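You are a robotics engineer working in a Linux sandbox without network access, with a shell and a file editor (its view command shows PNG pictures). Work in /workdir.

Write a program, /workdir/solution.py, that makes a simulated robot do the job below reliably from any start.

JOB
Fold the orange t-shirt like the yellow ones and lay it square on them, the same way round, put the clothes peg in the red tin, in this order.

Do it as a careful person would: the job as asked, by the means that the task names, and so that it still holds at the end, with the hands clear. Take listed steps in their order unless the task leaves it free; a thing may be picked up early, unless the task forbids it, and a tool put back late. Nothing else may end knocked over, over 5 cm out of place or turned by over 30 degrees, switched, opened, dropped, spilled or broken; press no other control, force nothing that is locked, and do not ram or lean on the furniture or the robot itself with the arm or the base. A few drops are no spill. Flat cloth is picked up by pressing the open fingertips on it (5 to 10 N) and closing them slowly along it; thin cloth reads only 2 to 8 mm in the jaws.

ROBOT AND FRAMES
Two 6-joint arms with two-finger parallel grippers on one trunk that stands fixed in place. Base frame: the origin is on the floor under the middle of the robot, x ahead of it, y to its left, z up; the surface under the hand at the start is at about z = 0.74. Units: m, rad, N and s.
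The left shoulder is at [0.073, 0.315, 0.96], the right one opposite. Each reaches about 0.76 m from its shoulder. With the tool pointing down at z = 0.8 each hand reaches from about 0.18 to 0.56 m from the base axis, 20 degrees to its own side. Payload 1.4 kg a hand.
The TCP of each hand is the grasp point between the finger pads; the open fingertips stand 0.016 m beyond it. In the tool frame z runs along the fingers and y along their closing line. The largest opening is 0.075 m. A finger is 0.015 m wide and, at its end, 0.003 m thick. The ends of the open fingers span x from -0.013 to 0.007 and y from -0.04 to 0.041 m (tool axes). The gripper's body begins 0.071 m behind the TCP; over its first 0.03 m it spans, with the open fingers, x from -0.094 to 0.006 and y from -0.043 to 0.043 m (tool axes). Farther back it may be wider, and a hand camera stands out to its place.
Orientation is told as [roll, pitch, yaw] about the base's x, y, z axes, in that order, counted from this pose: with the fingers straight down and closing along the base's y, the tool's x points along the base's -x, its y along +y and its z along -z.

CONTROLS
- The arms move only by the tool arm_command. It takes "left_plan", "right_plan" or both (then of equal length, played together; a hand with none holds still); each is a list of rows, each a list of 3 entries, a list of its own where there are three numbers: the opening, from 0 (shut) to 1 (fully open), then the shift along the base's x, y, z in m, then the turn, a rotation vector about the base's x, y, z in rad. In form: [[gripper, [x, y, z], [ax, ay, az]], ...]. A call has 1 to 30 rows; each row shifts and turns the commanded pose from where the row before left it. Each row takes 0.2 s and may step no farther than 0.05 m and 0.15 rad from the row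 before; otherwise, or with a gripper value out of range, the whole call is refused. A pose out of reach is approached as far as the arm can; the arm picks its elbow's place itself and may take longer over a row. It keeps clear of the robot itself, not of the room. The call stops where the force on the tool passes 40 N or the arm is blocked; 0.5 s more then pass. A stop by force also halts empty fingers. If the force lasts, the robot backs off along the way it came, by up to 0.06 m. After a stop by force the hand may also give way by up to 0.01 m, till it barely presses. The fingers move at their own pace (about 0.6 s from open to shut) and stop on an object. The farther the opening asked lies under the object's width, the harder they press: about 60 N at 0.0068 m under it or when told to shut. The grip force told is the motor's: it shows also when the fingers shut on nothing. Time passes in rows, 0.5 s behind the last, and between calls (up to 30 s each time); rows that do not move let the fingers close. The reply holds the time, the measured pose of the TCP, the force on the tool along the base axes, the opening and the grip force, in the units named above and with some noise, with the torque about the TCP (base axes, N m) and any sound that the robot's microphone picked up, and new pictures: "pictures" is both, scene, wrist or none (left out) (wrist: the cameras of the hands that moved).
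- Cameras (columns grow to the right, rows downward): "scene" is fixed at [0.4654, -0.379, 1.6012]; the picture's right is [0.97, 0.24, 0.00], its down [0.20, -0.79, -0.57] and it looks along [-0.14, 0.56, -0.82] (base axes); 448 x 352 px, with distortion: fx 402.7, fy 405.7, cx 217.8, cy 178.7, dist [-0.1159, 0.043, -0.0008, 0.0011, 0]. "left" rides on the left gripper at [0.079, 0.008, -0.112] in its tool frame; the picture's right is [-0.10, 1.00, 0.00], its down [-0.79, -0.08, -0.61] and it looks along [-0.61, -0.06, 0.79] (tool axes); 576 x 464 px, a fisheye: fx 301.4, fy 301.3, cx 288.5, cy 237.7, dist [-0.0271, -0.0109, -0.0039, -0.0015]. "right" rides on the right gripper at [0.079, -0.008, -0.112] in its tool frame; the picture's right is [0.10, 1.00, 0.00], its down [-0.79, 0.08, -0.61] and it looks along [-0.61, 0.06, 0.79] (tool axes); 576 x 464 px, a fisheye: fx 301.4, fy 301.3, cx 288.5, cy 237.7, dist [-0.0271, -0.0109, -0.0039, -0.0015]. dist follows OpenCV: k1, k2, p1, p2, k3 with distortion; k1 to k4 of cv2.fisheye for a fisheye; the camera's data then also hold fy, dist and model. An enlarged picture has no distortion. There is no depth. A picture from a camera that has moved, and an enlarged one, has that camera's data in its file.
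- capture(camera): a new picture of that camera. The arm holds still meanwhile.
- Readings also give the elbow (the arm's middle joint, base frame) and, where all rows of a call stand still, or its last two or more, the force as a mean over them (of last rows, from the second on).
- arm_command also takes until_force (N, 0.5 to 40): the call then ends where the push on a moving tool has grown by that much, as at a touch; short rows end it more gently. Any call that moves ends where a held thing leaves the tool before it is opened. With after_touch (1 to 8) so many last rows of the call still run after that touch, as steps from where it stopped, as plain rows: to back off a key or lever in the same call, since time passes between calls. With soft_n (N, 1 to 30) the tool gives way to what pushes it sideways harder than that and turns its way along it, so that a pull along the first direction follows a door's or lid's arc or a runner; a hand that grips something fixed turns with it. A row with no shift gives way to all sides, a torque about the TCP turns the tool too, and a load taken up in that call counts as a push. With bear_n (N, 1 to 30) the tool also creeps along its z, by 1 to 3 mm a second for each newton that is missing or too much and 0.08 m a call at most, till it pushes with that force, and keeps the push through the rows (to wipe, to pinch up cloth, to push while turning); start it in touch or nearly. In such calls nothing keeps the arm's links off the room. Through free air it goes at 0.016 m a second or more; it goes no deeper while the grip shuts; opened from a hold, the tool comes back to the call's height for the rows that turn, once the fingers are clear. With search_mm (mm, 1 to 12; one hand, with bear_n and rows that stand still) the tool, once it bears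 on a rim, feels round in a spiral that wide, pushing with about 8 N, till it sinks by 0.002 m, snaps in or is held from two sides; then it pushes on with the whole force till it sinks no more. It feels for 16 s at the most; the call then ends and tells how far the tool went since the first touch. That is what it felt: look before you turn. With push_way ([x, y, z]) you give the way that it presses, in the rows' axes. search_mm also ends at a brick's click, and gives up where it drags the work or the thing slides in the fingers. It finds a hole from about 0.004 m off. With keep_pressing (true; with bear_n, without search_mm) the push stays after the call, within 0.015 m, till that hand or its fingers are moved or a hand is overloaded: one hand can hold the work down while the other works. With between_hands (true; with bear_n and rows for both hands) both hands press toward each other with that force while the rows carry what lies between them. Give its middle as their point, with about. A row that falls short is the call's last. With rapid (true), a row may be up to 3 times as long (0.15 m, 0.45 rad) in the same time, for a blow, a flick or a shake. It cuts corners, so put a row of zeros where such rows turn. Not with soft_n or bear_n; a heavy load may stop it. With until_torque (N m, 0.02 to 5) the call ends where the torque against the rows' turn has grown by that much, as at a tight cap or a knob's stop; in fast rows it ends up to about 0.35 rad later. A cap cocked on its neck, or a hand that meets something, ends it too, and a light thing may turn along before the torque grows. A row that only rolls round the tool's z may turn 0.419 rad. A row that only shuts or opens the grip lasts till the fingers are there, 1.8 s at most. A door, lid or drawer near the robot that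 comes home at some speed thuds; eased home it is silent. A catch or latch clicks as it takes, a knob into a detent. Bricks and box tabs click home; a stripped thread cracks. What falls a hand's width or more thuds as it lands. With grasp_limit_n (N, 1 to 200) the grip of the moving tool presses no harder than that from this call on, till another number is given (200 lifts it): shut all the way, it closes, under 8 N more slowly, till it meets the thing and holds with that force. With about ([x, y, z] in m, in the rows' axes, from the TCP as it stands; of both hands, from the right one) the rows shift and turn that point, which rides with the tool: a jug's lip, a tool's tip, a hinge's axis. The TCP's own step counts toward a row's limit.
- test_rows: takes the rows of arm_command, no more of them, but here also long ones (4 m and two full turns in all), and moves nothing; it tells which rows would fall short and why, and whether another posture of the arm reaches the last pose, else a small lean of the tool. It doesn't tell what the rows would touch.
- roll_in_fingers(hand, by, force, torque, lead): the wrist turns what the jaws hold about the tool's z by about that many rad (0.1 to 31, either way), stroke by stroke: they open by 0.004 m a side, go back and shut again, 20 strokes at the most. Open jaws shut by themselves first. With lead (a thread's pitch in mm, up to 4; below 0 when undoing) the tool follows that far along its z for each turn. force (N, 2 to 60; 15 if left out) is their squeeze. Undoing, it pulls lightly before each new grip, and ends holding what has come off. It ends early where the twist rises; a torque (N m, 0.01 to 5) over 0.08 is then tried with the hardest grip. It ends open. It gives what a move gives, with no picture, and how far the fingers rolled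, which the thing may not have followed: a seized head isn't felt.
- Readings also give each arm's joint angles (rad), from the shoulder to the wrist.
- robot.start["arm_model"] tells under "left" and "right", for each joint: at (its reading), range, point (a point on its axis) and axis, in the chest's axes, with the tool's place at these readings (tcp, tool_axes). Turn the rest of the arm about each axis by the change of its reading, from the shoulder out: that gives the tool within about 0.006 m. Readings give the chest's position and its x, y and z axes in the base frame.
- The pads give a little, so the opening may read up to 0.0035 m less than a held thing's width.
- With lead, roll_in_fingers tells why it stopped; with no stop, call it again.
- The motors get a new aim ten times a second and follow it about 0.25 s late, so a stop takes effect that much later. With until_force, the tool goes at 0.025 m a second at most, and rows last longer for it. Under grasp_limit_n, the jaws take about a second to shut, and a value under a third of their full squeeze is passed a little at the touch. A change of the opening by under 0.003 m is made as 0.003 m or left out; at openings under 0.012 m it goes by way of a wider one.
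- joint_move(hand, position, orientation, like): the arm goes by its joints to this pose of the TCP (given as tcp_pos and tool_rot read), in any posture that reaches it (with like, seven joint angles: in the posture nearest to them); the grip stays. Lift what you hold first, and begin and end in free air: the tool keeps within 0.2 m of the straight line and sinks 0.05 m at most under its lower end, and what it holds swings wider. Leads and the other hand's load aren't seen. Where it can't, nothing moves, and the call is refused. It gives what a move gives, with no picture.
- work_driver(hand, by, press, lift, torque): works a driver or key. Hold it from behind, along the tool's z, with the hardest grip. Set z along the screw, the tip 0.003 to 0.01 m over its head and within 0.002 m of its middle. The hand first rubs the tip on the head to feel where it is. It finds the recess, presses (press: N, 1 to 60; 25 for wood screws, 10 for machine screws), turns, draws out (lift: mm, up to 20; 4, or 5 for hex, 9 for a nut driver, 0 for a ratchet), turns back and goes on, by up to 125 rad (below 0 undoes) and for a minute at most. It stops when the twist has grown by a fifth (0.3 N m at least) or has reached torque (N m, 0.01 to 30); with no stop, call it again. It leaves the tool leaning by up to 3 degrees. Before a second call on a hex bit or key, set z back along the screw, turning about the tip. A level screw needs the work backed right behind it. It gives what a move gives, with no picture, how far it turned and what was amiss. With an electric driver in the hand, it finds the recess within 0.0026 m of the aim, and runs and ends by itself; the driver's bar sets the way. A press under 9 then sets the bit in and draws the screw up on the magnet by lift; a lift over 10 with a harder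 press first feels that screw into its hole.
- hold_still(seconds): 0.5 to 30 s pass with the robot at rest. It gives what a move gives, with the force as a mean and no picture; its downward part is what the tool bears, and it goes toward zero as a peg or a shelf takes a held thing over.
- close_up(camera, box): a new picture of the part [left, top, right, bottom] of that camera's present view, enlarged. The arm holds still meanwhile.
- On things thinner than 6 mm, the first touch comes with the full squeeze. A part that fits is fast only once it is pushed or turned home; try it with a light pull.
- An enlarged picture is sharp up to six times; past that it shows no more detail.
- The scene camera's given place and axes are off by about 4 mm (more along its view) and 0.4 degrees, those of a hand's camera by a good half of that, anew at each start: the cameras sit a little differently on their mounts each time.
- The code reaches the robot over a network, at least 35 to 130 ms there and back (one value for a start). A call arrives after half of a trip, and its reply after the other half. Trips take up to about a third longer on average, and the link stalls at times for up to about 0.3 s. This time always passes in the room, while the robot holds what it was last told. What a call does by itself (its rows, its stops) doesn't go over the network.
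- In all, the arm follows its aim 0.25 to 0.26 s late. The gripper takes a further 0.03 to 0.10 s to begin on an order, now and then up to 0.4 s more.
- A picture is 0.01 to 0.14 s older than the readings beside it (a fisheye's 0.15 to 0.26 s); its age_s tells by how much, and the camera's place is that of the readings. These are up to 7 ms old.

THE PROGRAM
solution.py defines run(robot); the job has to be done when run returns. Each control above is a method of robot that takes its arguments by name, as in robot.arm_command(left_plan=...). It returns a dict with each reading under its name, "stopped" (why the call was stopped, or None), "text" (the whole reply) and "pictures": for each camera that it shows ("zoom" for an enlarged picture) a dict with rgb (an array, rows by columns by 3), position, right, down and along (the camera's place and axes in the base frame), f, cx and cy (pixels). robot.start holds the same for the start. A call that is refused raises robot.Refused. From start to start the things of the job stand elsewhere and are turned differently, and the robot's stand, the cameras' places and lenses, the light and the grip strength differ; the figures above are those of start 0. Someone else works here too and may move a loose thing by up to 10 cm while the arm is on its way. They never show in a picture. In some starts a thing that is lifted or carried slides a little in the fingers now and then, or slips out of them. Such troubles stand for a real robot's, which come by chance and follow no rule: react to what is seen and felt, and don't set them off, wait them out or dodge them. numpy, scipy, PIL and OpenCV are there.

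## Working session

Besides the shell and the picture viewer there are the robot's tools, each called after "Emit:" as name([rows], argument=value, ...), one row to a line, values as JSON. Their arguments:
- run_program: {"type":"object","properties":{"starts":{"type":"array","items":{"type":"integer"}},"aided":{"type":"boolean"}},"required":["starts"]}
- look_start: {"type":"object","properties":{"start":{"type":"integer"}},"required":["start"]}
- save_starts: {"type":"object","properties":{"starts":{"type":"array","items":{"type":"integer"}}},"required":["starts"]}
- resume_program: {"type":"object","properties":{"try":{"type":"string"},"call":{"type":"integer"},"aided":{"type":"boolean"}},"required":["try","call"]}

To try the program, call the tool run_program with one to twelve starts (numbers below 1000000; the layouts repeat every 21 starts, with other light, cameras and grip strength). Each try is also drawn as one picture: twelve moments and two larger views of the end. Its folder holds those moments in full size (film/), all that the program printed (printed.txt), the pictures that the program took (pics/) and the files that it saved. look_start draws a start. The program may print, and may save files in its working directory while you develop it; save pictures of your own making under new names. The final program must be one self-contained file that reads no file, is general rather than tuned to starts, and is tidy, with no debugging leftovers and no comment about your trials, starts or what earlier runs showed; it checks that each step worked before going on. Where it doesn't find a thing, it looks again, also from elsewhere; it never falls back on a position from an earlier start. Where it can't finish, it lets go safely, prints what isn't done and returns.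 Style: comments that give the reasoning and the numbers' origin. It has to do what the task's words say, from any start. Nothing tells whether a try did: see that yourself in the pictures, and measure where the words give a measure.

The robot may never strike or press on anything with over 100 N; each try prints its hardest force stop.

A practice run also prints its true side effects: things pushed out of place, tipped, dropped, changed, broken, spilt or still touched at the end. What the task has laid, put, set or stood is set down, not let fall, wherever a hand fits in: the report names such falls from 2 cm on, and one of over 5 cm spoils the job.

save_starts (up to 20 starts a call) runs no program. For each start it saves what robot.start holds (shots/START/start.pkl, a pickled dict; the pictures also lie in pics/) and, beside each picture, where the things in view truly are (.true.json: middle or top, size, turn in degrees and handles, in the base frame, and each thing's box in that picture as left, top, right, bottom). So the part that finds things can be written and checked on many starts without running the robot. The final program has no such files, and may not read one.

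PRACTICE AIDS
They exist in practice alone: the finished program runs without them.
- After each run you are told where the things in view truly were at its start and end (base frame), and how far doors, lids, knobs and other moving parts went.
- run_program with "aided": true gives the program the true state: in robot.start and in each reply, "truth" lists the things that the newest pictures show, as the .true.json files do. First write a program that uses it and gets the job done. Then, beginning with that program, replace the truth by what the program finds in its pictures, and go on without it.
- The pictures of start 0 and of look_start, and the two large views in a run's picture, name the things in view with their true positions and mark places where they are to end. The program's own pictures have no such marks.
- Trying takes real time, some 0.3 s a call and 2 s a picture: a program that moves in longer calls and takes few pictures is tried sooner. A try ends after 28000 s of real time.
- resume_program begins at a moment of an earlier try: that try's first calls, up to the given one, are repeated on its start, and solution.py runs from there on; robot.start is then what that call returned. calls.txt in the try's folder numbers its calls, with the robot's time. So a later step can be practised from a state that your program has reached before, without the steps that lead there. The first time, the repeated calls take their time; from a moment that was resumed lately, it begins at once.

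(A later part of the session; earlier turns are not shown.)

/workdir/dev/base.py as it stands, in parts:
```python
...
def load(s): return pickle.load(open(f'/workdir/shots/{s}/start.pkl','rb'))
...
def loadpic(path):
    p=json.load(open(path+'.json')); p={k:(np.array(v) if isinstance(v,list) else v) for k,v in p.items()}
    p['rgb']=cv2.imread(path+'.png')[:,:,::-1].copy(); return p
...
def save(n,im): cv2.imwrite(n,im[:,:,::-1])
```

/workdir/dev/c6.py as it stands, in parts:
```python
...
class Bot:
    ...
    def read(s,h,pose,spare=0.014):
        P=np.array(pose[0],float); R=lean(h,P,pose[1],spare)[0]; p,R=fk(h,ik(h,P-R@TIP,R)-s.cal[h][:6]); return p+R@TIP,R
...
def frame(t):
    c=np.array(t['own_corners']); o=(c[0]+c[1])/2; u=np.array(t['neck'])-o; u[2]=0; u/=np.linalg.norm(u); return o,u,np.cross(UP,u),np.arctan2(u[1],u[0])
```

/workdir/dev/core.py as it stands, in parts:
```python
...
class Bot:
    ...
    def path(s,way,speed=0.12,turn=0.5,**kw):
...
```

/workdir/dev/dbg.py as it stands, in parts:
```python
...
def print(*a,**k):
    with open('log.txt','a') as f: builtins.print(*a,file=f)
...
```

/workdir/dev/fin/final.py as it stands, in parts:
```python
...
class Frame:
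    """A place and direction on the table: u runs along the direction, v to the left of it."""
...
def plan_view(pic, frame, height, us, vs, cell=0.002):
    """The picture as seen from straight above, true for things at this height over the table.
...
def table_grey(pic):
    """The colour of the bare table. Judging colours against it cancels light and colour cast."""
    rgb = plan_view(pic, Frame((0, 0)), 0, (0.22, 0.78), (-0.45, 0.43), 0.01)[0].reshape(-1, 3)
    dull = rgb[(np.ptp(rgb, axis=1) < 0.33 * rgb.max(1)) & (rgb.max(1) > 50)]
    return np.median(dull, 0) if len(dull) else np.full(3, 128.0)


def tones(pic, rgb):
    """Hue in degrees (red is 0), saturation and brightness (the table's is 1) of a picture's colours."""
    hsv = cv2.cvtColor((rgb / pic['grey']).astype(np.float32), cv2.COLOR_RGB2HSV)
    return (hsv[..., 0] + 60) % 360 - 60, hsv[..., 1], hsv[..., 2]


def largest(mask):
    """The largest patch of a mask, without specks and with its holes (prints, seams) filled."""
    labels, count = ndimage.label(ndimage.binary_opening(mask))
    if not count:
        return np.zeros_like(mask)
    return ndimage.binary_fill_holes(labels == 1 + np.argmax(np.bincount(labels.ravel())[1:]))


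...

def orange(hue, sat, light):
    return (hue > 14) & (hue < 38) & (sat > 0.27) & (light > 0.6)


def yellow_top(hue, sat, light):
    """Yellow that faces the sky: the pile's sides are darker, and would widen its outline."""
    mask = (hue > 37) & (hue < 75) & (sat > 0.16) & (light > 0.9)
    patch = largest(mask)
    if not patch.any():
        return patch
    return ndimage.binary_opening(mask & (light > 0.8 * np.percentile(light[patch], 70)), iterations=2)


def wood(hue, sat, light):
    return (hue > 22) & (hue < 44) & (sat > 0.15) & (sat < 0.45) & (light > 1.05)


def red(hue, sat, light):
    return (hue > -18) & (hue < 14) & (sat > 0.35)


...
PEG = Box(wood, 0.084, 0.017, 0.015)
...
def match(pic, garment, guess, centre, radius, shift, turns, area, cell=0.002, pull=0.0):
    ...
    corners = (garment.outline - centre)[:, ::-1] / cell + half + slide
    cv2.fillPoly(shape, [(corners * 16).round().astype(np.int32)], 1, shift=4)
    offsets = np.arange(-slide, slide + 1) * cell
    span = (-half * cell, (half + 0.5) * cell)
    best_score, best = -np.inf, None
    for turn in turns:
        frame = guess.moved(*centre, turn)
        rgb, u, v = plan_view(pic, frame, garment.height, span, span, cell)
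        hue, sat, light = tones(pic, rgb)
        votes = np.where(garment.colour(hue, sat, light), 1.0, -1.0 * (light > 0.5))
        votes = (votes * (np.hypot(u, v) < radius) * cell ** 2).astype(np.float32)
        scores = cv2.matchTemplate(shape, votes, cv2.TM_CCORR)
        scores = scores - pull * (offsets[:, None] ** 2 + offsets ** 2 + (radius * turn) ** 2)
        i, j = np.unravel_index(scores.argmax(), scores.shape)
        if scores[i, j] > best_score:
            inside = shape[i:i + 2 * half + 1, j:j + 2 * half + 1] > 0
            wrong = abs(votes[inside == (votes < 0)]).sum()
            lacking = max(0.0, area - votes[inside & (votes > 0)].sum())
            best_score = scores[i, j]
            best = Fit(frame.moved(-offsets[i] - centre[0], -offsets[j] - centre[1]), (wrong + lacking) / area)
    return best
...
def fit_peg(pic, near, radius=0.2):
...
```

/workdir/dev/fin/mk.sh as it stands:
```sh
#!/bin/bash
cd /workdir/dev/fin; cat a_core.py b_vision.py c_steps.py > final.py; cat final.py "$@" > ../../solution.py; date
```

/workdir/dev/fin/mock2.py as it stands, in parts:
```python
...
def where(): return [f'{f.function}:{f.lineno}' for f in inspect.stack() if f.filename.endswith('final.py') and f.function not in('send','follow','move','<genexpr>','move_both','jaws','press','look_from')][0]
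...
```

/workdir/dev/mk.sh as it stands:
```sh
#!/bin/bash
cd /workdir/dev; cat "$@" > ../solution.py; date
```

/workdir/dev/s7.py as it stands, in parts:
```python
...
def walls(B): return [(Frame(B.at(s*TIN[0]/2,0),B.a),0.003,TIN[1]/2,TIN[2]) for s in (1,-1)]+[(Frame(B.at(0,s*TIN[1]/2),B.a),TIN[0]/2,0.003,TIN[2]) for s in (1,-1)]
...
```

```bash
cd /workdir/runs/027_start308; ls . pics; tail -60 log.txt; python3 -c "
import pickle
for t in pickle.load(open('truth1.pkl','rb')): print({k:v for k,v in t.items() if k!='box'})"
```

```text
.:
calls.txt
film
film.png
kept.pkl
log.txt
pics
printed.txt
solution.py
truth0.pkl
truth1.pkl

pics:
000_left.json
000_left.png
000_right.json
000_right.png
000_scene.json
000_scene.png
002_zoom.json
002_zoom.png
006_right.json
006_right.png
010_right.json
010_right.png
013_right.json
013_right.png
017_right.json
017_right.png
020_right.json
020_right.png
026_left.json
026_left.png
029_left.json
029_left.png
033_left.json
033_left.png
036_left.json
036_left.png
040_left.json
040_left.png
044_left.json
044_left.png
054_right.json
054_right.png
067_zoom.json
067_zoom.png
071_left.json
071_left.png
074_right.json
074_right.png
083_zoom.json
083_zoom.png
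093_left.json
093_left.png
095_zoom.json
095_zoom.png
098_left.json
098_left.png
099_zoom.json
099_zoom.png
102_left.json
102_left.png
106_left.json
106_left.png
109_left.json
109_left.png
112_left.json
112_left.png
116_left.json
116_left.png
119_left.json
119_left.png
122_left.json
122_left.png
126_left.json
126_left.png
129_left.json
129_left.png
132_left.json
132_left.png
136_left.json
136_left.png
138_scene.json
138_scene.png
 68.4 take_up:915 l[228,-86,771] r[-29,18,7] F-1.7 w2.8 
 70.4 take_up:921 r[595,-61,884] r[2,-32,17] F-1.7 w41.3 
   match F(0.204,-0.179,8.5) F(0.181,-0.166,7.4) m=0.03
 73.6 pinch:815 r[566,-32,762] r[1,-25,18] F1.5 w41.3 
 75.4 pinch:816 r[565,-30,743] r[1,-25,18] F8.8 w41.3 
 84.1 pinch:818 r[565,-30,743] r[1,-25,18] F9.4 w4.9 
 85.1 pinch:820 r[561,-33,749] r[1,-24,18] F-0.4 w4.6 
 89.0 lay_on_sides:948 l[297,103,1069] r[-10,-17,-17] F-1.9 w2.8 r[638,2,1106] r[45,-60,-35] F-0.8 w3.2 
 93.2 lay_on_sides:954 l[241,-105,898] r[-23,14,-16] F0.0 w2.8 r[589,-221,898] r[3,-33,-4] F0.5 w3.2 
 96.9 lay_on_sides:958 l[304,82,759] r[2,14,-18] F0.9 w2.8 r[653,-30,763] r[10,-43,-9] F1.6 w3.2 
 97.9 lay_on_sides:960 l[303,83,757] r[2,14,-18] F2.0 w26.6 r[661,-29,770] r[11,-45,-11] F1.0 w25.9 
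103.7 park:740 l[190,552,1000] r[3,-2,59] F-2.1 w26.6 r[225,-526,937] r[0,-4,-52] F-1.7 w25.9 
   fit_pile F(0.289,0.324,11.5) m=0.04
108.5 locate:789 l[291,322,996] r[5,2,-77] F2.0 w14.7 
   fit_pile F(0.286,0.307,9.2) m=0.05
114.1 measure_strip:981 r[413,-70,1008] r[-15,-10,71] F-3.1 w25.9 
   fit_strip (F(0.253,0.020,-17.1), np.float64(0.44693858461697267), np.float64(0.1953961869752723))
   plate_overlap 0.015352035494363286
119.1 fold_onto_pile:1051 l[495,52,868] r[-3,-35,-105] F-1.4 w22.7 r[441,-140,871] r[-1,-42,75] F1.6 w23.1 
121.0 pinch:815 l[482,13,768] r[-3,-36,-104] F0.6 w66.8 r[449,-106,762] r[0,-41,73] F0.7 w67.5 
122.7 pinch:816 l[486,15,748] r[-2,-35,-104] F8.2 w66.8 r[450,-106,747] r[-1,-41,74] F5.1 w67.5 
131.7 pinch:818 l[485,14,748] r[-2,-35,-104] F9.8 w8.0 r[449,-105,747] r[-1,-41,74] F10.7 w7.7 
132.8 pinch:820 l[484,14,757] r[-2,-35,-105] F-1.6 w8.0 r[445,-104,762] r[1,-41,73] F-3.1 w7.3 
136.6 fold_onto_pile:1057 l[467,23,1029] r[8,-48,-107] F-2.6 w7.7 r[432,-101,1031] r[-1,-52,75] F-0.6 w7.3 
   fit_pile F(0.289,0.324,11.5) m=0.04
140.3 fold_onto_pile:1070 l[426,373,1010] r[19,-49,-85] F0.2 w7.7 r[441,246,1007] r[-28,-63,117] F0.9 w7.3 
145.4 fold_onto_pile:1075 l[217,358,824] r[-8,-14,-81] F0.0 w7.3 r[233,233,827] r[8,-54,90] F1.3 w7.3 
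146.7 fold_onto_pile:1080 l[220,367,823] r[-7,-12,-82] F-0.9 w30.4 r[234,233,826] r[7,-54,90] F1.4 w30.4 
148.8 fold_onto_pile:1081 l[229,399,942] r[-2,-13,-76] F-1.3 w30.4 r[244,201,939] r[9,-53,90] F-2.6 w30.1 
154.6 fold_onto_pile:1083 l[283,309,995] r[5,3,-79] F-2.0 w30.4 r[220,-529,930] r[-1,-3,-52] F-2.4 w30.1 
155.4 fold_onto_pile:1085 l[285,306,995] r[5,2,-81] F-1.4 w30.4 
   lies_square True
   fit_tin F(0.688,0.344,123.7) m=0.03
159.1 locate:789 l[594,335,921] r[12,-1,-82] F-1.4 w45.5 
   fit_tin F(0.695,0.325,-56.9) m=0.04
   peg_in_tin False
   fit_peg None m=inf
163.6 locate:789 l[479,283,934] r[2,-5,-2] F0.7 w45.5 
   fit_peg F(0.369,0.201,69.7) m=0.31
166.3 locate:789 l[368,201,936] r[3,0,-16] F1.0 w45.5 
   fit_peg None m=inf
169.5 locate:789 l[471,288,928] r[2,-38,-1] F0.8 w45.5 
   fit_peg F(0.500,0.246,46.3) m=0.23
172.6 locate:789 l[490,249,937] r[3,-9,-5] F-1.5 w45.5 
   fit_peg F(0.502,0.251,-135.8) m=0.35
175.3 locate:789 l[320,280,937] r[3,0,-4] F1.3 w45.5 
   fit_peg F(0.201,0.274,95.7) m=0.34
178.0 locate:789 l[196,273,934] r[2,0,-9] F1.3 w45.5 
   fit_peg None m=inf
181.6 locate:789 l[422,95,933] r[3,-21,-29] F-0.9 w45.5 
   fit_peg F(0.485,0.236,31.8) m=0.29
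184.5 locate:789 l[482,239,932] r[3,-4,-8] F-2.0 w45.5 
   fit_peg None m=inf
188.2 locate:789 l[448,143,934] r[1,-44,-20] F0.9 w45.5 
   fit_peg None m=inf
191.8 locate:789 l[320,43,935] r[2,-1,-44] F-2.8 w45.5 
   fit_peg F(0.484,0.230,46.5) m=0.34
194.9 locate:789 l[473,239,935] r[3,-3,-7] F-1.9 w45.5 
   fit_peg None m=inf
200.0 park:740 l[198,542,1000] r[2,-3,58] F-2.0 w45.5 
{'name': 'orange t-shirt', 'centre': [0.279, 0.312, 0.795], 'corners': [[0.363, 0.433, 0.784], [0.173, 0.392, 0.808], [0.195, 0.2, 0.799], [0.39, 0.233, 0.8]], 'top_z': 0.817, 'own_corners': [[0.362, 0.358, 0.793], [0.376, 0.279, 0.79], [0.326, 0.3, 0.795], [0.344, 0.308, 0.797]], 'lies_open': 0.3, 'neck': [0.389, 0.33, 0.782]}
{'name': 'clothes peg', 'centre': [0.482, 0.249, 0.747], 'size': [0.084, 0.017, 0.015], 'yaw': -134.0, 'tilt': 0, 'foot_top_z': [0.74, 0.755]}
{'name': 'peg tin', 'top': [0.688, 0.339, 0.744], 'size': [0.134, 0.094], 'yaw': -56.0}
{'name': 'gable with a hole', 'centre': [0.245, -0.535, 0.777], 'size': [0.156, 0.016, 0.073], 'yaw': 0.0, 'tilt': 0, 'foot_top_z': [0.74, 0.813]}
{'name': 'porch post', 'centre': [0.24, -0.475, 0.764], 'size': [0.016, 0.016, 0.048], 'yaw': -90.0, 'tilt': 0, 'foot_top_z': [0.74, 0.788]}
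{'name': 'porch post', 'centre': [0.32, -0.475, 0.764], 'size': [0.016, 0.016, 0.048], 'yaw': -90.0, 'tilt': 0, 'foot_top_z': [0.74, 0.788]}
{'name': 'long plain log', 'centre': [0.245, -0.595, 0.75], 'size': [0.156, 0.02, 0.02], 'yaw': 0.0, 'tilt': 0, 'foot_top_z': [0.74, 0.76]}
{'name': 'long green log', 'centre': [0.245, -0.645, 0.75], 'size': [0.156, 0.02, 0.02], 'yaw': 0.0, 'tilt': 0, 'foot_top_z': [0.74, 0.76]}
{'name': 'long plain log', 'centre': [0.245, -0.695, 0.75], 'size': [0.156, 0.02, 0.02], 'yaw': 0.0, 'tilt': 0, 'foot_top_z': [0.74, 0.76]}
{'name': 'plain gable', 'centre': [0.425, -0.535, 0.777], 'size': [0.156, 0.016, 0.073], 'yaw': 0.0, 'tilt': 0, 'foot_top_z': [0.74, 0.813]}
{'name': 'chimney', 'centre': [0.42, -0.475, 0.759], 'size': [0.025, 0.025, 0.038], 'yaw': -90.0, 'tilt': 0, 'foot_top_z': [0.74, 0.778]}
{'name': 'long green log', 'centre': [0.425, -0.595, 0.75], 'size': [0.156, 0.02, 0.02], 'yaw': 0.0, 'tilt': 0, 'foot_top_z': [0.74, 0.76]}
{'name': 'long plain log', 'centre': [0.245, -0.745, 0.75], 'size': [0.156, 0.02, 0.02], 'yaw': 0.0, 'tilt': 0, 'foot_top_z': [0.74, 0.76]}
{'name': 'long plain log', 'centre': [0.425, -0.645, 0.75], 'size': [0.156, 0.02, 0.02], 'yaw': 0.0, 'tilt': 0, 'foot_top_z': [0.74, 0.76]}
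{'name': 'long plain log', 'centre': [0.425, -0.695, 0.75], 'size': [0.156, 0.02, 0.02], 'yaw': 0.0, 'tilt': 0, 'foot_top_z': [0.74, 0.76]}
{'name': 'folded yellow t-shirt', 'centre': [0.278, 0.315, 0.771], 'size': [0.189, 0.229, 0.021], 'yaw': -79.0, 'tilt': 0, 'foot_top_z': [0.761, 0.782]}
```

```bash
cd /workdir/dev/fin; cat > v1.py <<'E'
import sys; sys.path.insert(0,'..')
from base import loadpic,save
import numpy as np,cv2
d='/workdir/runs/027_start308/pics/'
ims=[cv2.resize(loadpic(d+n)['rgb'],(576,464)) for n in ('099_zoom','102_left','109_left','112_left','126_left','136_left')]
save('../o.png',np.vstack([np.hstack(ims[:3]),np.hstack(ims[3:])]))
E
python3 v1.py
```

```text
(no output)
```

View /workdir/dev/o.png

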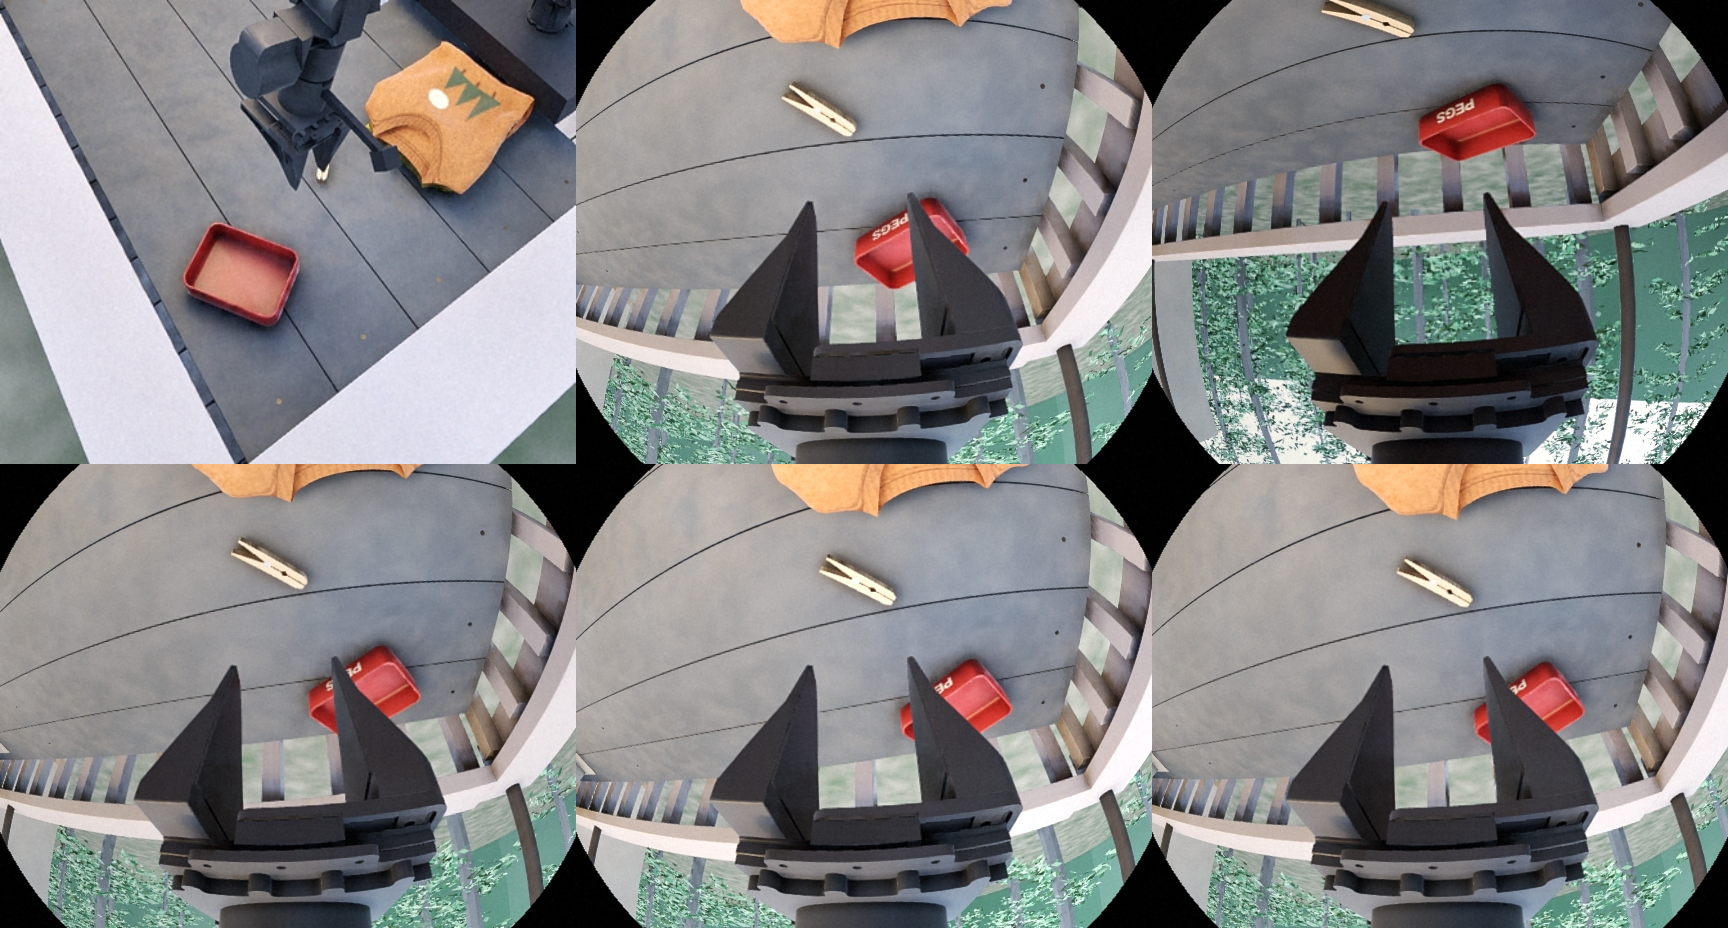

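```bash
cd /workdir/dev/fin; cat > v2.py <<'E'
import sys,pickle; sys.path.insert(0,'..')
from base import loadpic,save
from final import *
K=dict(pickle.load(open('/workdir/runs/027_start308/kept.pkl','rb')))
rows=[]
for a in K['fit_peg'][1:]:
    pic=a[0]
    rgb,u,v=plan_view(pic,Frame((0.487,0.243),0.8),0.012,(-0.07,0.07),(-0.04,0.04),0.0005)
    h,s,l=tones(pic,rgb); m=l>1.4
    if m.sum()<100: continue
    print(pic['grey'],np.median(rgb[m],0),'hue',np.percentile(h[m],[5,25,50,75,95]).round(),'sat',np.percentile(s[m],[5,25,50,75,95]).round(2),'l',np.percentile(l[m],[5,50,95]).round(2))
    rows.append(np.vstack([rgb,np.dstack([wood(h,s,l)*255]*3).astype(np.uint8)]))
save('../o.png',np.hstack(rows))
E
python3 v2.py
```

```text
[156. 154. 154.] [254. 244. 217.] hue [38. 43. 47. 50. 56.] sat [0.09 0.12 0.13 0.15 0.19] l [1.44 1.63 1.63]
[160. 156. 155.] [252. 237. 211.] hue [26. 40. 43. 47. 57.] sat [0.07 0.11 0.13 0.16 0.39] l [1.43 1.58 1.59]
[118. 119. 122.] [244. 220. 188.] hue [32. 33. 34. 35. 36.] sat [0.18 0.24 0.26 0.27 0.3 ] l [1.52 2.07 2.14]
[150. 148. 148.] [251. 233. 208.] hue [34. 36. 38. 39. 41.] sat [0.1  0.15 0.16 0.17 0.2 ] l [1.46 1.67 1.7 ]
[177. 173. 170.] [255. 250. 226.] hue [ 29.  34.  68.  82. 121.] sat [0.03 0.05 0.08 0.32 0.36] l [1.42 1.45 1.47]
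[149. 145. 143.] [239. 193. 162.] hue [22. 26. 28. 39. 44.] sat [0.1  0.17 0.28 0.34 0.4 ] l [1.46 1.6  1.64]
[153. 150. 150.] [253. 233. 207.] hue [35. 37. 38. 40. 46.] sat [0.08 0.14 0.16 0.17 0.19] l [1.47 1.65 1.67]
[165. 162. 162.] [255. 253. 226.] hue [46. 59. 66. 70. 74.] sat [0.06 0.09 0.1  0.11 0.15] l [1.44 1.56 1.57]
[135. 134. 136.] [253. 229. 200.] hue [34. 35. 36. 38. 39.] sat [0.16 0.19 0.21 0.23 0.25] l [1.47 1.87 1.89]
[142. 141. 141.] [239. 221. 197.] hue [33. 34. 36. 37. 39.] sat [0.11 0.15 0.16 0.18 0.19] l [1.44 1.68 1.71]
[159. 157. 156.] [254. 243. 218.] hue [37. 42. 46. 50. 56.] sat [0.08 0.11 0.12 0.14 0.18] l [1.44 1.6  1.6 ]
```

View /workdir/dev/o.png

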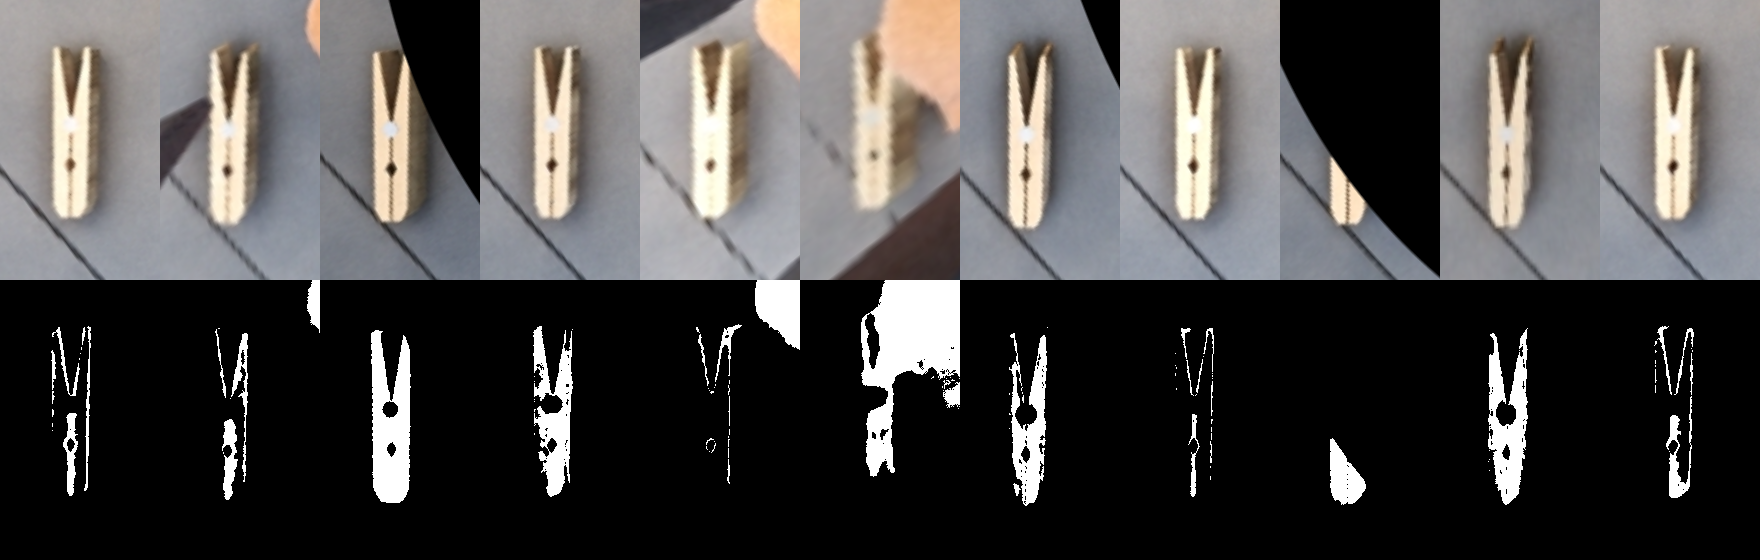

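```bash
cd /workdir/dev/fin; cat > v3.py <<'E'
import sys,pickle,glob; sys.path.insert(0,'..')
from base import loadpic,save
from final import *
from multiprocessing import Pool
def one(d):
    out=[]
    for p in sorted(glob.glob(d+'/pics/*.png')):
        if 'zoom' in p or '000_' in p or 'scene' in p: continue
        pic=loadpic(p[:-4]); pic['grey']=table_grey(pic)
        rgb=cv2.GaussianBlur(pic['rgb'],(0,0),1); h,s,l=tones(pic,rgb)
        m=largest((h>10)&(h<100)&(s>0.15)&(l>0.95))
        o=m&orange(h,s,l); 
        out.append((d[-12:],p[-13:-4],pic['grey'].mean(),m.sum(),o.sum(),*(np.median(x[m]) if m.any() else 0 for x in (h,s,l)),(rgb[...,0][m]>=250).mean() if m.any() else 0))
    return out
if __name__=='__main__':
    with Pool(2) as p: R=sum(p.map(one,sorted(glob.glob('/workdir/runs/02[3-7]_start*'))),[])
    pickle.dump(R,open('expo.pkl','wb'))
    g=np.array([r[2] for r in R]); print(len(R),np.percentile(g,[0,1,5,25,50,75,95,99,100]))
    for r in sorted(R,key=lambda r:-r[2])[:40]: print(r[0],r[1],*np.round(r[2:],2))
E
python3 v3.py
```

```text
1262 [ 59.          70.435       82.35        98.33333333 113.66666667
 127.         146.66666667 158.18666667 177.        ]
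025_start107 /037_left 177.0 54187.0 46800.0 27.36 0.37 1.39 0.55
027_start308 /116_left 172.33 44508.0 34230.0 35.33 0.43 1.45 0.77
027_start308 006_right 167.67 79981.0 76194.0 31.66 0.43 1.51 0.89
026_start212 /041_left 166.0 25634.0 24664.0 28.88 0.44 1.64 0.82
027_start308 010_right 166.0 78324.0 75318.0 31.47 0.46 1.56 0.9
026_start212 /113_left 165.0 33766.0 0.0 36.93 0.17 1.68 0.6
027_start307 012_right 164.33 76763.0 73823.0 30.14 0.51 1.58 0.72
s/023_start8 215_right 163.33 66556.0 63675.0 30.72 0.55 1.7 0.88
027_start308 /126_left 163.0 7430.0 7234.0 29.17 0.49 1.5 0.47
026_start212 /126_left 162.67 11635.0 0.0 36.24 0.17 1.7 0.56
s/023_start8 153_right 160.67 66756.0 63864.0 30.11 0.56 1.73 0.86
/024_start14 /109_left 159.5 11252.0 0.0 32.37 0.16 1.74 0.74
026_start221 021_right 159.0 21250.0 20955.0 32.46 0.53 1.74 0.87
027_start308 /026_left 157.67 74625.0 71676.0 32.1 0.48 1.61 0.9
027_start306 /100_left 157.5 20084.0 18897.0 28.72 0.53 1.58 0.19
027_start308 /136_left 157.33 8306.0 8105.0 29.28 0.5 1.52 0.34
/024_start14 /076_left 157.0 41892.0 39474.0 29.96 0.55 1.72 0.82
027_start308 074_right 156.67 39044.0 36883.0 30.34 0.48 1.62 0.74
027_start308 /106_left 156.33 26724.0 26028.0 29.75 0.47 1.57 0.45
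026_start212 /141_left 156.0 33127.0 0.0 43.08 0.19 1.54 0.38
026_start219 /109_left 156.0 3409.0 2722.0 26.81 0.54 1.41 0.0
s/023_start8 205_right 155.67 69151.0 66407.0 29.36 0.56 1.76 0.79
027_start308 /102_left 155.67 7112.0 6911.0 28.44 0.51 1.51 0.27
026_start214 /130_left 155.33 21162.0 20162.0 28.59 0.59 1.68 0.56
026_start221 011_right 155.33 72064.0 68863.0 31.01 0.55 1.78 0.85
025_start107 /041_left 155.0 25649.0 24338.0 29.1 0.4 1.58 0.01
026_start212 /105_left 154.67 9186.0 0.0 53.65 0.17 1.49 0.26
s/024_start3 007_right 154.33 76597.0 73960.0 28.3 0.54 1.66 0.01
027_start301 /105_left 154.33 21142.0 20542.0 27.42 0.57 1.65 0.05
027_start308 /029_left 154.33 58463.0 52948.0 30.85 0.5 1.65 0.8
027_start306 /040_left 153.67 28264.0 26886.0 29.94 0.46 1.74 0.8
/024_start14 011_right 153.33 76802.0 74103.0 28.47 0.56 1.78 0.06
027_start308 020_right 153.33 26881.0 26160.0 29.55 0.46 1.64 0.36
027_start301 006_right 152.67 75841.0 73258.0 28.58 0.54 1.76 0.12
027_start306 /095_left 152.67 31334.0 27001.0 29.1 0.55 1.58 0.04
027_start308 /071_left 152.67 24450.0 1.0 50.79 0.31 1.66 0.81
/024_start13 021_right 152.33 20739.0 20501.0 27.56 0.57 1.88 0.68
026_start221 /045_left 152.33 26249.0 0.0 46.12 0.34 1.65 0.0
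027_start307 067_right 152.33 35001.0 33057.0 29.44 0.56 1.78 0.68
/024_start20 /083_left 151.67 39613.0 38514.0 29.66 0.54 1.54 0.01
```

```bash
cd /workdir/dev/fin; cp final.py old_final.py; python3 - <<'E'
import re
s=open('b_vision.py').read()
s=s.replace('''def tones(pic, rgb):
    """Hue in degrees (red is 0), saturation and brightness (the table's is 1) of a picture's colours."""
    hsv = cv2.cvtColor((rgb / pic['grey']).astype(np.float32), cv2.COLOR_RGB2HSV)
    return (hsv[..., 0] + 60) % 360 - 60, hsv[..., 1], hsv[..., 2]
''','''def tones(pic, rgb):
    """Hue in degrees (red is 0), saturation, brightness (the table's is 1) and glare of colours.

    Glare is where red is overexposed, which makes a warm colour read yellower, paler and darker.
    """
    hsv = cv2.cvtColor((rgb / pic['grey']).astype(np.float32), cv2.COLOR_RGB2HSV)
    return (hsv[..., 0] + 60) % 360 - 60, hsv[..., 1], hsv[..., 2], rgb[..., 0] > 245
''')
s=s.replace('''def orange(hue, sat, light):
    return (hue > 14) & (hue < 38) & (sat > 0.27) & (light > 0.6)
''','''def orange(hue, sat, light, glare):
    return (hue > 14) & (hue < 38 + 8 * glare) & (sat > 0.27 - 0.05 * glare) & (light > 0.6)
''')
s=s.replace('def yellow_top(hue, sat, light):','def yellow_top(hue, sat, light, glare):')
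s=s.replace("mask = (hue > 37) & (hue < 75) & (sat > 0.16) & (light > 0.9)","mask = (hue > 37) & (hue < 75 + 15 * glare) & (sat > 0.16 - 0.06 * glare) & (light > 0.9)")
s=s.replace('''def wood(hue, sat, light):
    return (hue > 22) & (hue < 44) & (sat > 0.15) & (sat < 0.45) & (light > 1.05)
''','''def wood(hue, sat, light, glare):
    """Being the brightest thing on the table, wood in glare can be plain white."""
    return np.where(glare, sat < 0.3, (hue > 22) & (hue < 44) & (sat > 0.15) & (sat < 0.45)) & (light > 1.05)
''')
s=s.replace('def red(hue, sat, light):','def red(hue, sat, light, glare):')
s=s.replace('''        hue, sat, light = tones(pic, rgb)
        votes = np.where(garment.colour(hue, sat, light), 1.0, -1.0 * (light > 0.5))''','''        hue, sat, light, glare = tones(pic, rgb)
        votes = np.where(garment.colour(hue, sat, light, glare), 1.0, -1.0 * (light > 0.5))''')
s=s.replace('''        hue, sat, light = tones(pic, rgb)
        own, beside = wood(hue, sat, light) & (abs(v) < PEG.width / 2), abs(v) > 0.022
        return (own.any() and 26 < np.median(hue[own]) < 39.5
                and np.median(light[own]) > 1.45 * np.percentile(light[beside], 75))
''','''        hue, sat, light, glare = tones(pic, rgb)
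        own, beside = wood(hue, sat, light, glare) & (abs(v) < PEG.width / 2 + 0.003), abs(v) > 0.022
        contrast = 1.2 if glare[own].sum() > own.sum() / 2 else 1.45
        return ((own & ~glare).any() and 26 < np.median(hue[own & ~glare]) < 39.5
                and np.median(light[own]) > contrast * np.percentile(light[beside], 75))
''')
s=s.replace('''    hue, sat, light = tones(pic, rgb)
    # Inside the tin the wood lies in shade and is tinged by the red walls.
    labels = ndimage.label(ndimage.binary_opening((hue > 18) & (hue < 60) & (sat > 0.15) & (light > 0.8)))[0]
''','''    hue, sat, light, glare = tones(pic, rgb)
    # Inside the tin the wood may lie in shade, and is tinged by the red walls.
    mask = (hue > 18) & (hue < 60) & (sat > 0.15) & (light > 0.8) | glare & (sat < 0.2)
    labels = ndimage.label(ndimage.binary_opening(mask))[0]
''')
open('b_vision.py','w').write(s)
E
./mk.sh w1.py
cat > t7.py <<'E'
import sys,pickle,glob,importlib; sys.path.insert(0,'..')
from base import loadpic,save
import numpy as np
M=importlib.import_module(sys.argv[1])
from multiprocessing import Pool
def gain(p,g):
    p=dict(p,rgb=np.clip(p['rgb']*g,0,255).astype(np.uint8)); return p
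def truth(d):
    if '027' in d: T=pickle.load(open(d+'/truth0.pkl','rb'))
    else: T=pickle.load(open(d+'/kept.pkl','rb'))['truth']
    return {t['name']:t for t in T}
def one(d):
    T=truth(d); peg=np.array(T['clothes peg']['centre'])
    ps=sorted(glob.glob(d+'/pics/*.png')); out=[]
    S=loadpic(d+'/pics/000_scene')
    zs=[i for i,p in enumerate(ps) if 'zoom' in p]
    first=zs[3] if '027' in d else [i for i,p in enumerate(ps) if p.endswith('scene.png')][-1]
    for p in ps[first:]:
        if 'scene' in p: continue
        z='zoom' in p; pic0=loadpic(p[:-4]); g0=M.table_grey(S if z else pic0).mean(); row=[]
        for target in (None,165,180,195):
            g=1.0 if target is None else max(1.0,target/g0)
            pic=gain(pic0,g); pic['grey']=M.table_grey(gain(S,g) if z else pic)
            f=M.fit_peg(pic,M.Frame((0.55,0.24)),0.3)
            row.append(None if f.frame is None else (*((f.frame.origin-peg)[:2]),f.misfit))
        out.append((d[-3:],p[-12:-4],row))
    return out
with Pool(2) as p: R=sum(p.map(one,sorted(glob.glob('/workdir/runs/02[567]_start*'))),[])
pickle.dump(R,open(sys.argv[1]+'_peg.pkl','wb'))
for k in range(4):
    r=[x[2][k] for x in R]
    print(k,'good',sum(1 for x in r if x and x[2]<.22 and np.hypot(*x[:2])<0.035),'rough',sum(1 for x in r if x and x[2]>=.22 and np.hypot(*x[:2])<0.035),'far good',sum(1 for x in r if x and x[2]<.22 and np.hypot(*x[:2])>=0.035),'far rough',sum(1 for x in r if x and x[2]>=.22 and np.hypot(*x[:2])>=0.035),'of',len(r))
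E
time python3 t7.py old_final; python3 t7.py final
```

```text
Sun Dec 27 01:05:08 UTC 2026
0 good 151 rough 5 far good 20 far rough 54 of 382
1 good 74 rough 12 far good 15 far rough 46 of 382
2 good 41 rough 4 far good 8 far rough 39 of 382
3 good 10 rough 0 far good 6 far rough 30 of 382
0 good 158 rough 5 far good 21 far rough 49 of 382
1 good 150 rough 4 far good 19 far rough 52 of 382
2 good 148 rough 5 far good 15 far rough 43 of 382
3 good 129 rough 7 far good 11 far rough 41 of 382
real	2m2.166s
user	3m10.448s
sys	0m37.240s
```

```bash
cd /workdir/dev/fin; python3 - <<'E'
import pickle,numpy as np
R=pickle.load(open('final_peg.pkl','rb'))
f=lambda x:'-' if x is None else '(%d,%d,%.2f)'%(x[0]*1e3,x[1]*1e3,x[2])
for s,p,row in R:
    if any(x and x[2]<.22 and np.hypot(*x[:2])>=0.035 for x in row) or (row[0] and row[0][2]<.22 and not(row[2] and row[2][2]<.22)): print(s,p,*map(f,row))
E
```

```text
106 106_left (5,-11,0.22) - - -
107 109_left (40,-13,0.34) (40,-12,0.33) (42,7,0.08) (42,7,0.07)
108 126_zoom (131,187,0.53) (287,-46,0.15) (70,188,0.57) -
110 105_left (12,-4,0.06) (279,325,0.05) (12,-4,0.07) (12,-5,0.07)
110 123_left (275,324,0.32) (134,319,0.43) (134,318,0.43) (34,322,0.07)
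110 139_left (131,320,0.15) (13,318,0.22) (11,320,0.21) (14,323,0.22)
110 142_left (242,311,0.31) - (4,308,0.31) (230,306,0.08)
110 148_zoom (166,51,0.04) (166,46,0.12) - -
110 157_left (267,296,0.58) (267,296,0.59) (-19,312,0.04) (-9,323,0.25)
118 105_left (-21,10,0.15) (-22,1,0.28) (-20,18,0.58) (234,-311,0.27)
122 100_zoom (-12,0,0.10) (-19,-20,0.42) (-19,-20,0.42) (-20,-24,0.50)
122 108_zoom (-12,0,0.11) (-19,-20,0.42) (-17,-15,0.50) (-19,-20,0.44)
122 125_left (79,-79,0.32) (79,-79,0.32) (71,-122,0.28) (87,-79,0.20)
125 132_zoom (127,36,0.14) (126,36,0.14) - -
125 139_left (128,33,0.18) (128,32,0.19) (129,33,0.18) -
125 151_left (129,35,0.15) (129,34,0.13) (130,35,0.14) -
125 154_left (126,41,0.08) - - -
210 114_zoom (-77,102,0.10) (-77,102,0.10) (-77,102,0.11) -
210 117_left (-55,89,0.07) (-55,89,0.07) (-55,89,0.07) (-55,89,0.07)
210 121_left (-52,91,0.07) (-52,91,0.07) (-52,91,0.07) (-52,91,0.07)
212 108_left (42,12,0.06) (42,12,0.06) (42,12,0.06) (43,12,0.06)
214 100_zoom (-23,10,0.20) - - -
214 104_zoom (-24,12,0.17) - - -
226 101_zoom (-12,12,0.14) - - -
230 105_left (-1,1,0.08) - - -
230 115_zoom (-49,-69,0.04) (-49,-69,0.04) (-49,-69,0.04) (-49,-70,0.04)
230 118_left (-49,-67,0.01) (-49,-67,0.01) (-49,-66,0.02) (-49,-67,0.01)
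230 122_left (-39,-64,0.09) - - -
230 142_left (125,28,0.03) (127,34,0.15) - -
230 143_zoom (113,32,0.14) - - -
300 099_left (-9,0,0.02) (-8,0,0.01) - -
300 107_left (-7,1,0.04) (298,185,0.04) (-7,0,0.04) (-7,0,0.03)
300 118_left (214,95,0.17) (252,252,0.28) (252,251,0.28) (252,252,0.28)
300 122_zoom (237,262,0.11) (-220,241,0.41) (20,263,0.33) (-220,242,0.42)
301 125_zoom - (172,-25,0.09) - -
301 129_left - (205,-32,0.13) - -
302 101_left (-4,6,0.11) - - -
302 119_left (161,201,0.22) (160,210,0.30) (-275,185,0.20) (159,210,0.32)
303 124_zoom (244,-234,0.12) - - -
304 099_left (1,1,0.15) (222,244,0.39) - -
304 118_left (110,218,0.11) (1,236,0.12) (181,249,0.08) (180,250,0.09)
304 127_left - - (-119,230,0.13) -
305 101_left (-3,0,0.02) (-4,1,0.02) - -
306 118_left (189,-21,0.14) (190,-20,0.14) (193,-23,0.15) (190,-19,0.15)
306 124_zoom - (98,-172,0.16) - -
307 131_zoom (2,-8,0.18) (2,-5,0.23) (2,-5,0.23) (2,-3,0.25)
308 098_left (-14,6,0.08) (-14,6,0.07) - -
308 106_left (-2,16,0.20) (-2,16,0.20) (0,18,0.24) -
```

```bash
cd /workdir/runs; for s in 301 309 311; do echo == $s; sed -n '/lies_square/,$p' 027_start$s/log.txt; python3 -c "
import pickle
for k in '01':
  for t in pickle.load(open('027_start$s/truth'+k+'.pkl','rb')):
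    if 'peg' in t['name']: print({k:v for k,v in t.items() if k in ('centre','top','yaw','tilt')})"; done
```

```text
== 301
   lies_square True
   fit_tin F(0.728,0.288,94.4) m=0.02
163.3 locate:789 l[631,288,915] r[23,-6,-89] F-1.8 w44.5 
   fit_tin F(0.729,0.281,94.4) m=0.04
   peg_in_tin False
   fit_peg F(0.512,0.347,92.8) m=0.09
168.6 locate:789 l[474,345,934] r[-1,-12,6] F0.1 w44.5 
   fit_peg F(0.522,0.342,-87.2) m=0.11
173.5 take_peg:1167 l[519,346,800] r[7,-10,88] F-0.7 w44.5 
   fit_peg F(0.517,0.335,-87.2) m=0.01
176.2 take_peg:1174 l[519,331,767] r[6,-9,86] F1.1 w44.5 
178.1 take_peg:1176 l[520,335,745] r[5,-10,87] F4.5 w44.5 
179.2 take_peg:1177 l[519,335,747] r[5,-10,87] F2.0 w44.5 
181.8 take_peg:1178 l[515,335,747] r[6,-10,86] F0.4 w16.3 
183.5 take_peg:1179 l[521,335,843] r[4,-10,87] F-0.8 w16.3 
   plan_release [0.708 0.291 0.761]
186.2 put_in_tin:1194 l[702,292,808] r[-49,-5,90] F1.3 w16.3 
187.1 put_in_tin:1194 l[709,292,816] r[-52,-6,90] F1.5 w16.3 
187.9 put_in_tin:1194 l[710,292,816] r[-52,-6,90] F0.5 w16.3 
   tin_is_there True
191.2 put_in_tin:1201 l[716,291,774] r[-53,-5,91] F3.1 w16.3 
192.1 put_in_tin:1206 l[713,291,776] r[-52,-6,90] F-1.2 w16.3 
193.3 put_in_tin:1207 l[717,292,782] r[-54,-6,90] F0.3 w31.4  !! s far as the arm can: row 1 (row 1: the arm can't take that pose from this posture; short by 0.0 m and 0.052 rad)
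196.0 put_in_tin:1208 l[671,290,909] r[-49,-6,91] F-1.8 w31.4 
   fit_tin F(0.699,0.288,94.9) m=0.03
197.8 locate:789 l[640,281,930] r[-27,-4,85] F-1.5 w45.4 
   fit_tin F(0.701,0.276,-86.6) m=0.02
   peg_in_tin True
204.8 park:740 l[188,543,998] r[2,-6,58] F-2.2 w45.4 
{'centre': [0.524, 0.334, 0.747], 'yaw': -87.0, 'tilt': 0}
{'top': [0.736, 0.279, 0.744], 'yaw': -86.0}
{'centre': [0.707, 0.291, 0.751], 'yaw': -86.0, 'tilt': 0}
{'top': [0.708, 0.278, 0.744], 'yaw': -86.0}
== 309
   lies_square True
   fit_tin F(0.697,0.295,66.3) m=0.02
163.8 locate:789 l[603,292,916] r[17,-7,-86] F-3.1 w44.9 
   fit_tin F(0.690,0.294,66.3) m=0.02
   peg_in_tin False
   fit_peg F(0.552,0.254,62.3) m=0.01
168.4 locate:789 l[476,265,935] r[-2,-23,-5] F0.5 w44.9 
   fit_peg F(0.549,0.263,-119.0) m=0.07
172.9 take_peg:1167 l[539,265,798] r[-2,-14,64] F0.9 w44.9 
   fit_peg F(0.540,0.265,-119.0) m=0.04
175.6 take_peg:1174 l[548,265,770] r[-5,-15,63] F1.5 w44.9 
177.4 take_peg:1176 l[543,266,746] r[-4,-15,64] F7.7 w45.1 
178.3 take_peg:1177 l[542,265,747] r[-4,-15,64] F2.0 w44.9 
180.9 take_peg:1178 l[540,266,748] r[-3,-14,64] F1.3 w16.5 
182.6 take_peg:1179 l[544,265,840] r[-4,-15,64] F-1.5 w16.5 
   plan_release [0.708 0.286 0.758]
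184.9 put_in_tin:1194 l[698,284,803] r[-34,-9,87] F1.4 w16.5 
185.7 put_in_tin:1194 l[713,287,816] r[-37,-11,88] F0.7 w16.5 
186.5 put_in_tin:1194 l[712,288,815] r[-36,-11,88] F0.5 w16.5 
   tin_is_there True
189.9 put_in_tin:1201 l[719,283,775] r[-38,-9,88] F2.3 w16.5 
191.4 put_in_tin:1206 l[703,289,764] r[-34,-12,87] F-2.4 w16.3 
192.4 put_in_tin:1207 l[700,289,765] r[-33,-12,87] F-1.1 w31.2 
195.3 put_in_tin:1208 l[689,283,916] r[-36,-10,88] F-1.8 w31.2 
   fit_tin F(0.701,0.288,71.6) m=0.03
197.0 locate:789 l[595,294,916] r[-16,-2,88] F-0.8 w45.3 
   fit_tin F(0.690,0.297,71.7) m=0.03
   peg_in_tin True
203.9 park:740 l[193,549,999] r[1,-6,59] F-2.1 w45.3 
{'centre': [0.546, 0.249, 0.747], 'yaw': -119.0, 'tilt': 0}
{'top': [0.69, 0.288, 0.744], 'yaw': -114.0}
{'centre': [0.71, 0.269, 0.751], 'yaw': -105.0, 'tilt': 0}
{'top': [0.694, 0.28, 0.744], 'yaw': -109.0}
== 311
   lies_square True
   fit_tin F(0.760,0.306,101.8) m=0.02
157.7 locate:789 l[658,304,917] r[27,-4,-88] F-2.2 w44.6 
   fit_tin F(0.752,0.308,101.8) m=0.02
   peg_in_tin False
   fit_peg None m=inf
162.4 locate:789 l[479,281,933] r[0,-6,-4] F0.2 w44.6 
   fit_peg F(0.562,0.350,67.1) m=0.08
165.2 locate:789 l[473,342,934] r[0,-23,6] F1.9 w44.6 
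   fit_peg F(0.564,0.349,70.6) m=0.05
169.4 take_peg:1167 l[559,351,797] r[2,-21,70] F-0.2 w44.6 
   fit_peg F(0.559,0.348,70.6) m=0.07
171.9 take_peg:1174 l[570,347,771] r[-2,-21,71] F1.0 w44.6 
173.7 take_peg:1176 l[561,347,741] r[0,-20,70] F2.3 w44.6 
174.5 take_peg:1177 l[561,348,742] r[0,-21,70] F-0.5 w44.6 
177.1 take_peg:1178 l[561,347,742] r[0,-20,70] F0.5 w16.4 
178.9 take_peg:1179 l[559,349,843] r[0,-20,70] F-1.6 w16.4 
   plan_release [0.749 0.32  0.762]
181.8 put_in_tin:1194 l[746,320,806] r[-57,-12,119] F0.8 w16.4 
182.5 put_in_tin:1194 l[749,320,811] r[-58,-11,119] F-0.2 w16.4 
   tin_is_there True
185.5 put_in_tin:1201 l[753,317,772] r[-59,-11,118] F2.6 w16.4 
186.6 put_in_tin:1206 l[751,318,774] r[-58,-11,118] F-1.9 w16.4 
187.9 put_in_tin:1207 l[754,319,781] r[-59,-10,119] F0.0 w31.3 
190.6 put_in_tin:1208 l[727,309,907] r[-57,-12,120] F-1.9 w31.3 
   fit_tin F(0.755,0.305,101.5) m=0.02
192.9 locate:789 l[659,310,927] r[-28,-6,89] F-0.6 w45.3 
   fit_tin F(0.745,0.304,-79.2) m=0.02
   peg_in_tin True
200.3 park:740 l[191,548,997] r[3,-4,57] F-2.5 w45.3 
{'centre': [0.557, 0.347, 0.747], 'yaw': -110.0, 'tilt': 0}
{'top': [0.752, 0.306, 0.744], 'yaw': -78.0}
{'centre': [0.762, 0.319, 0.751], 'yaw': -75.0, 'tilt': 0}
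{'top': [0.747, 0.306, 0.744], 'yaw': -79.0}
```

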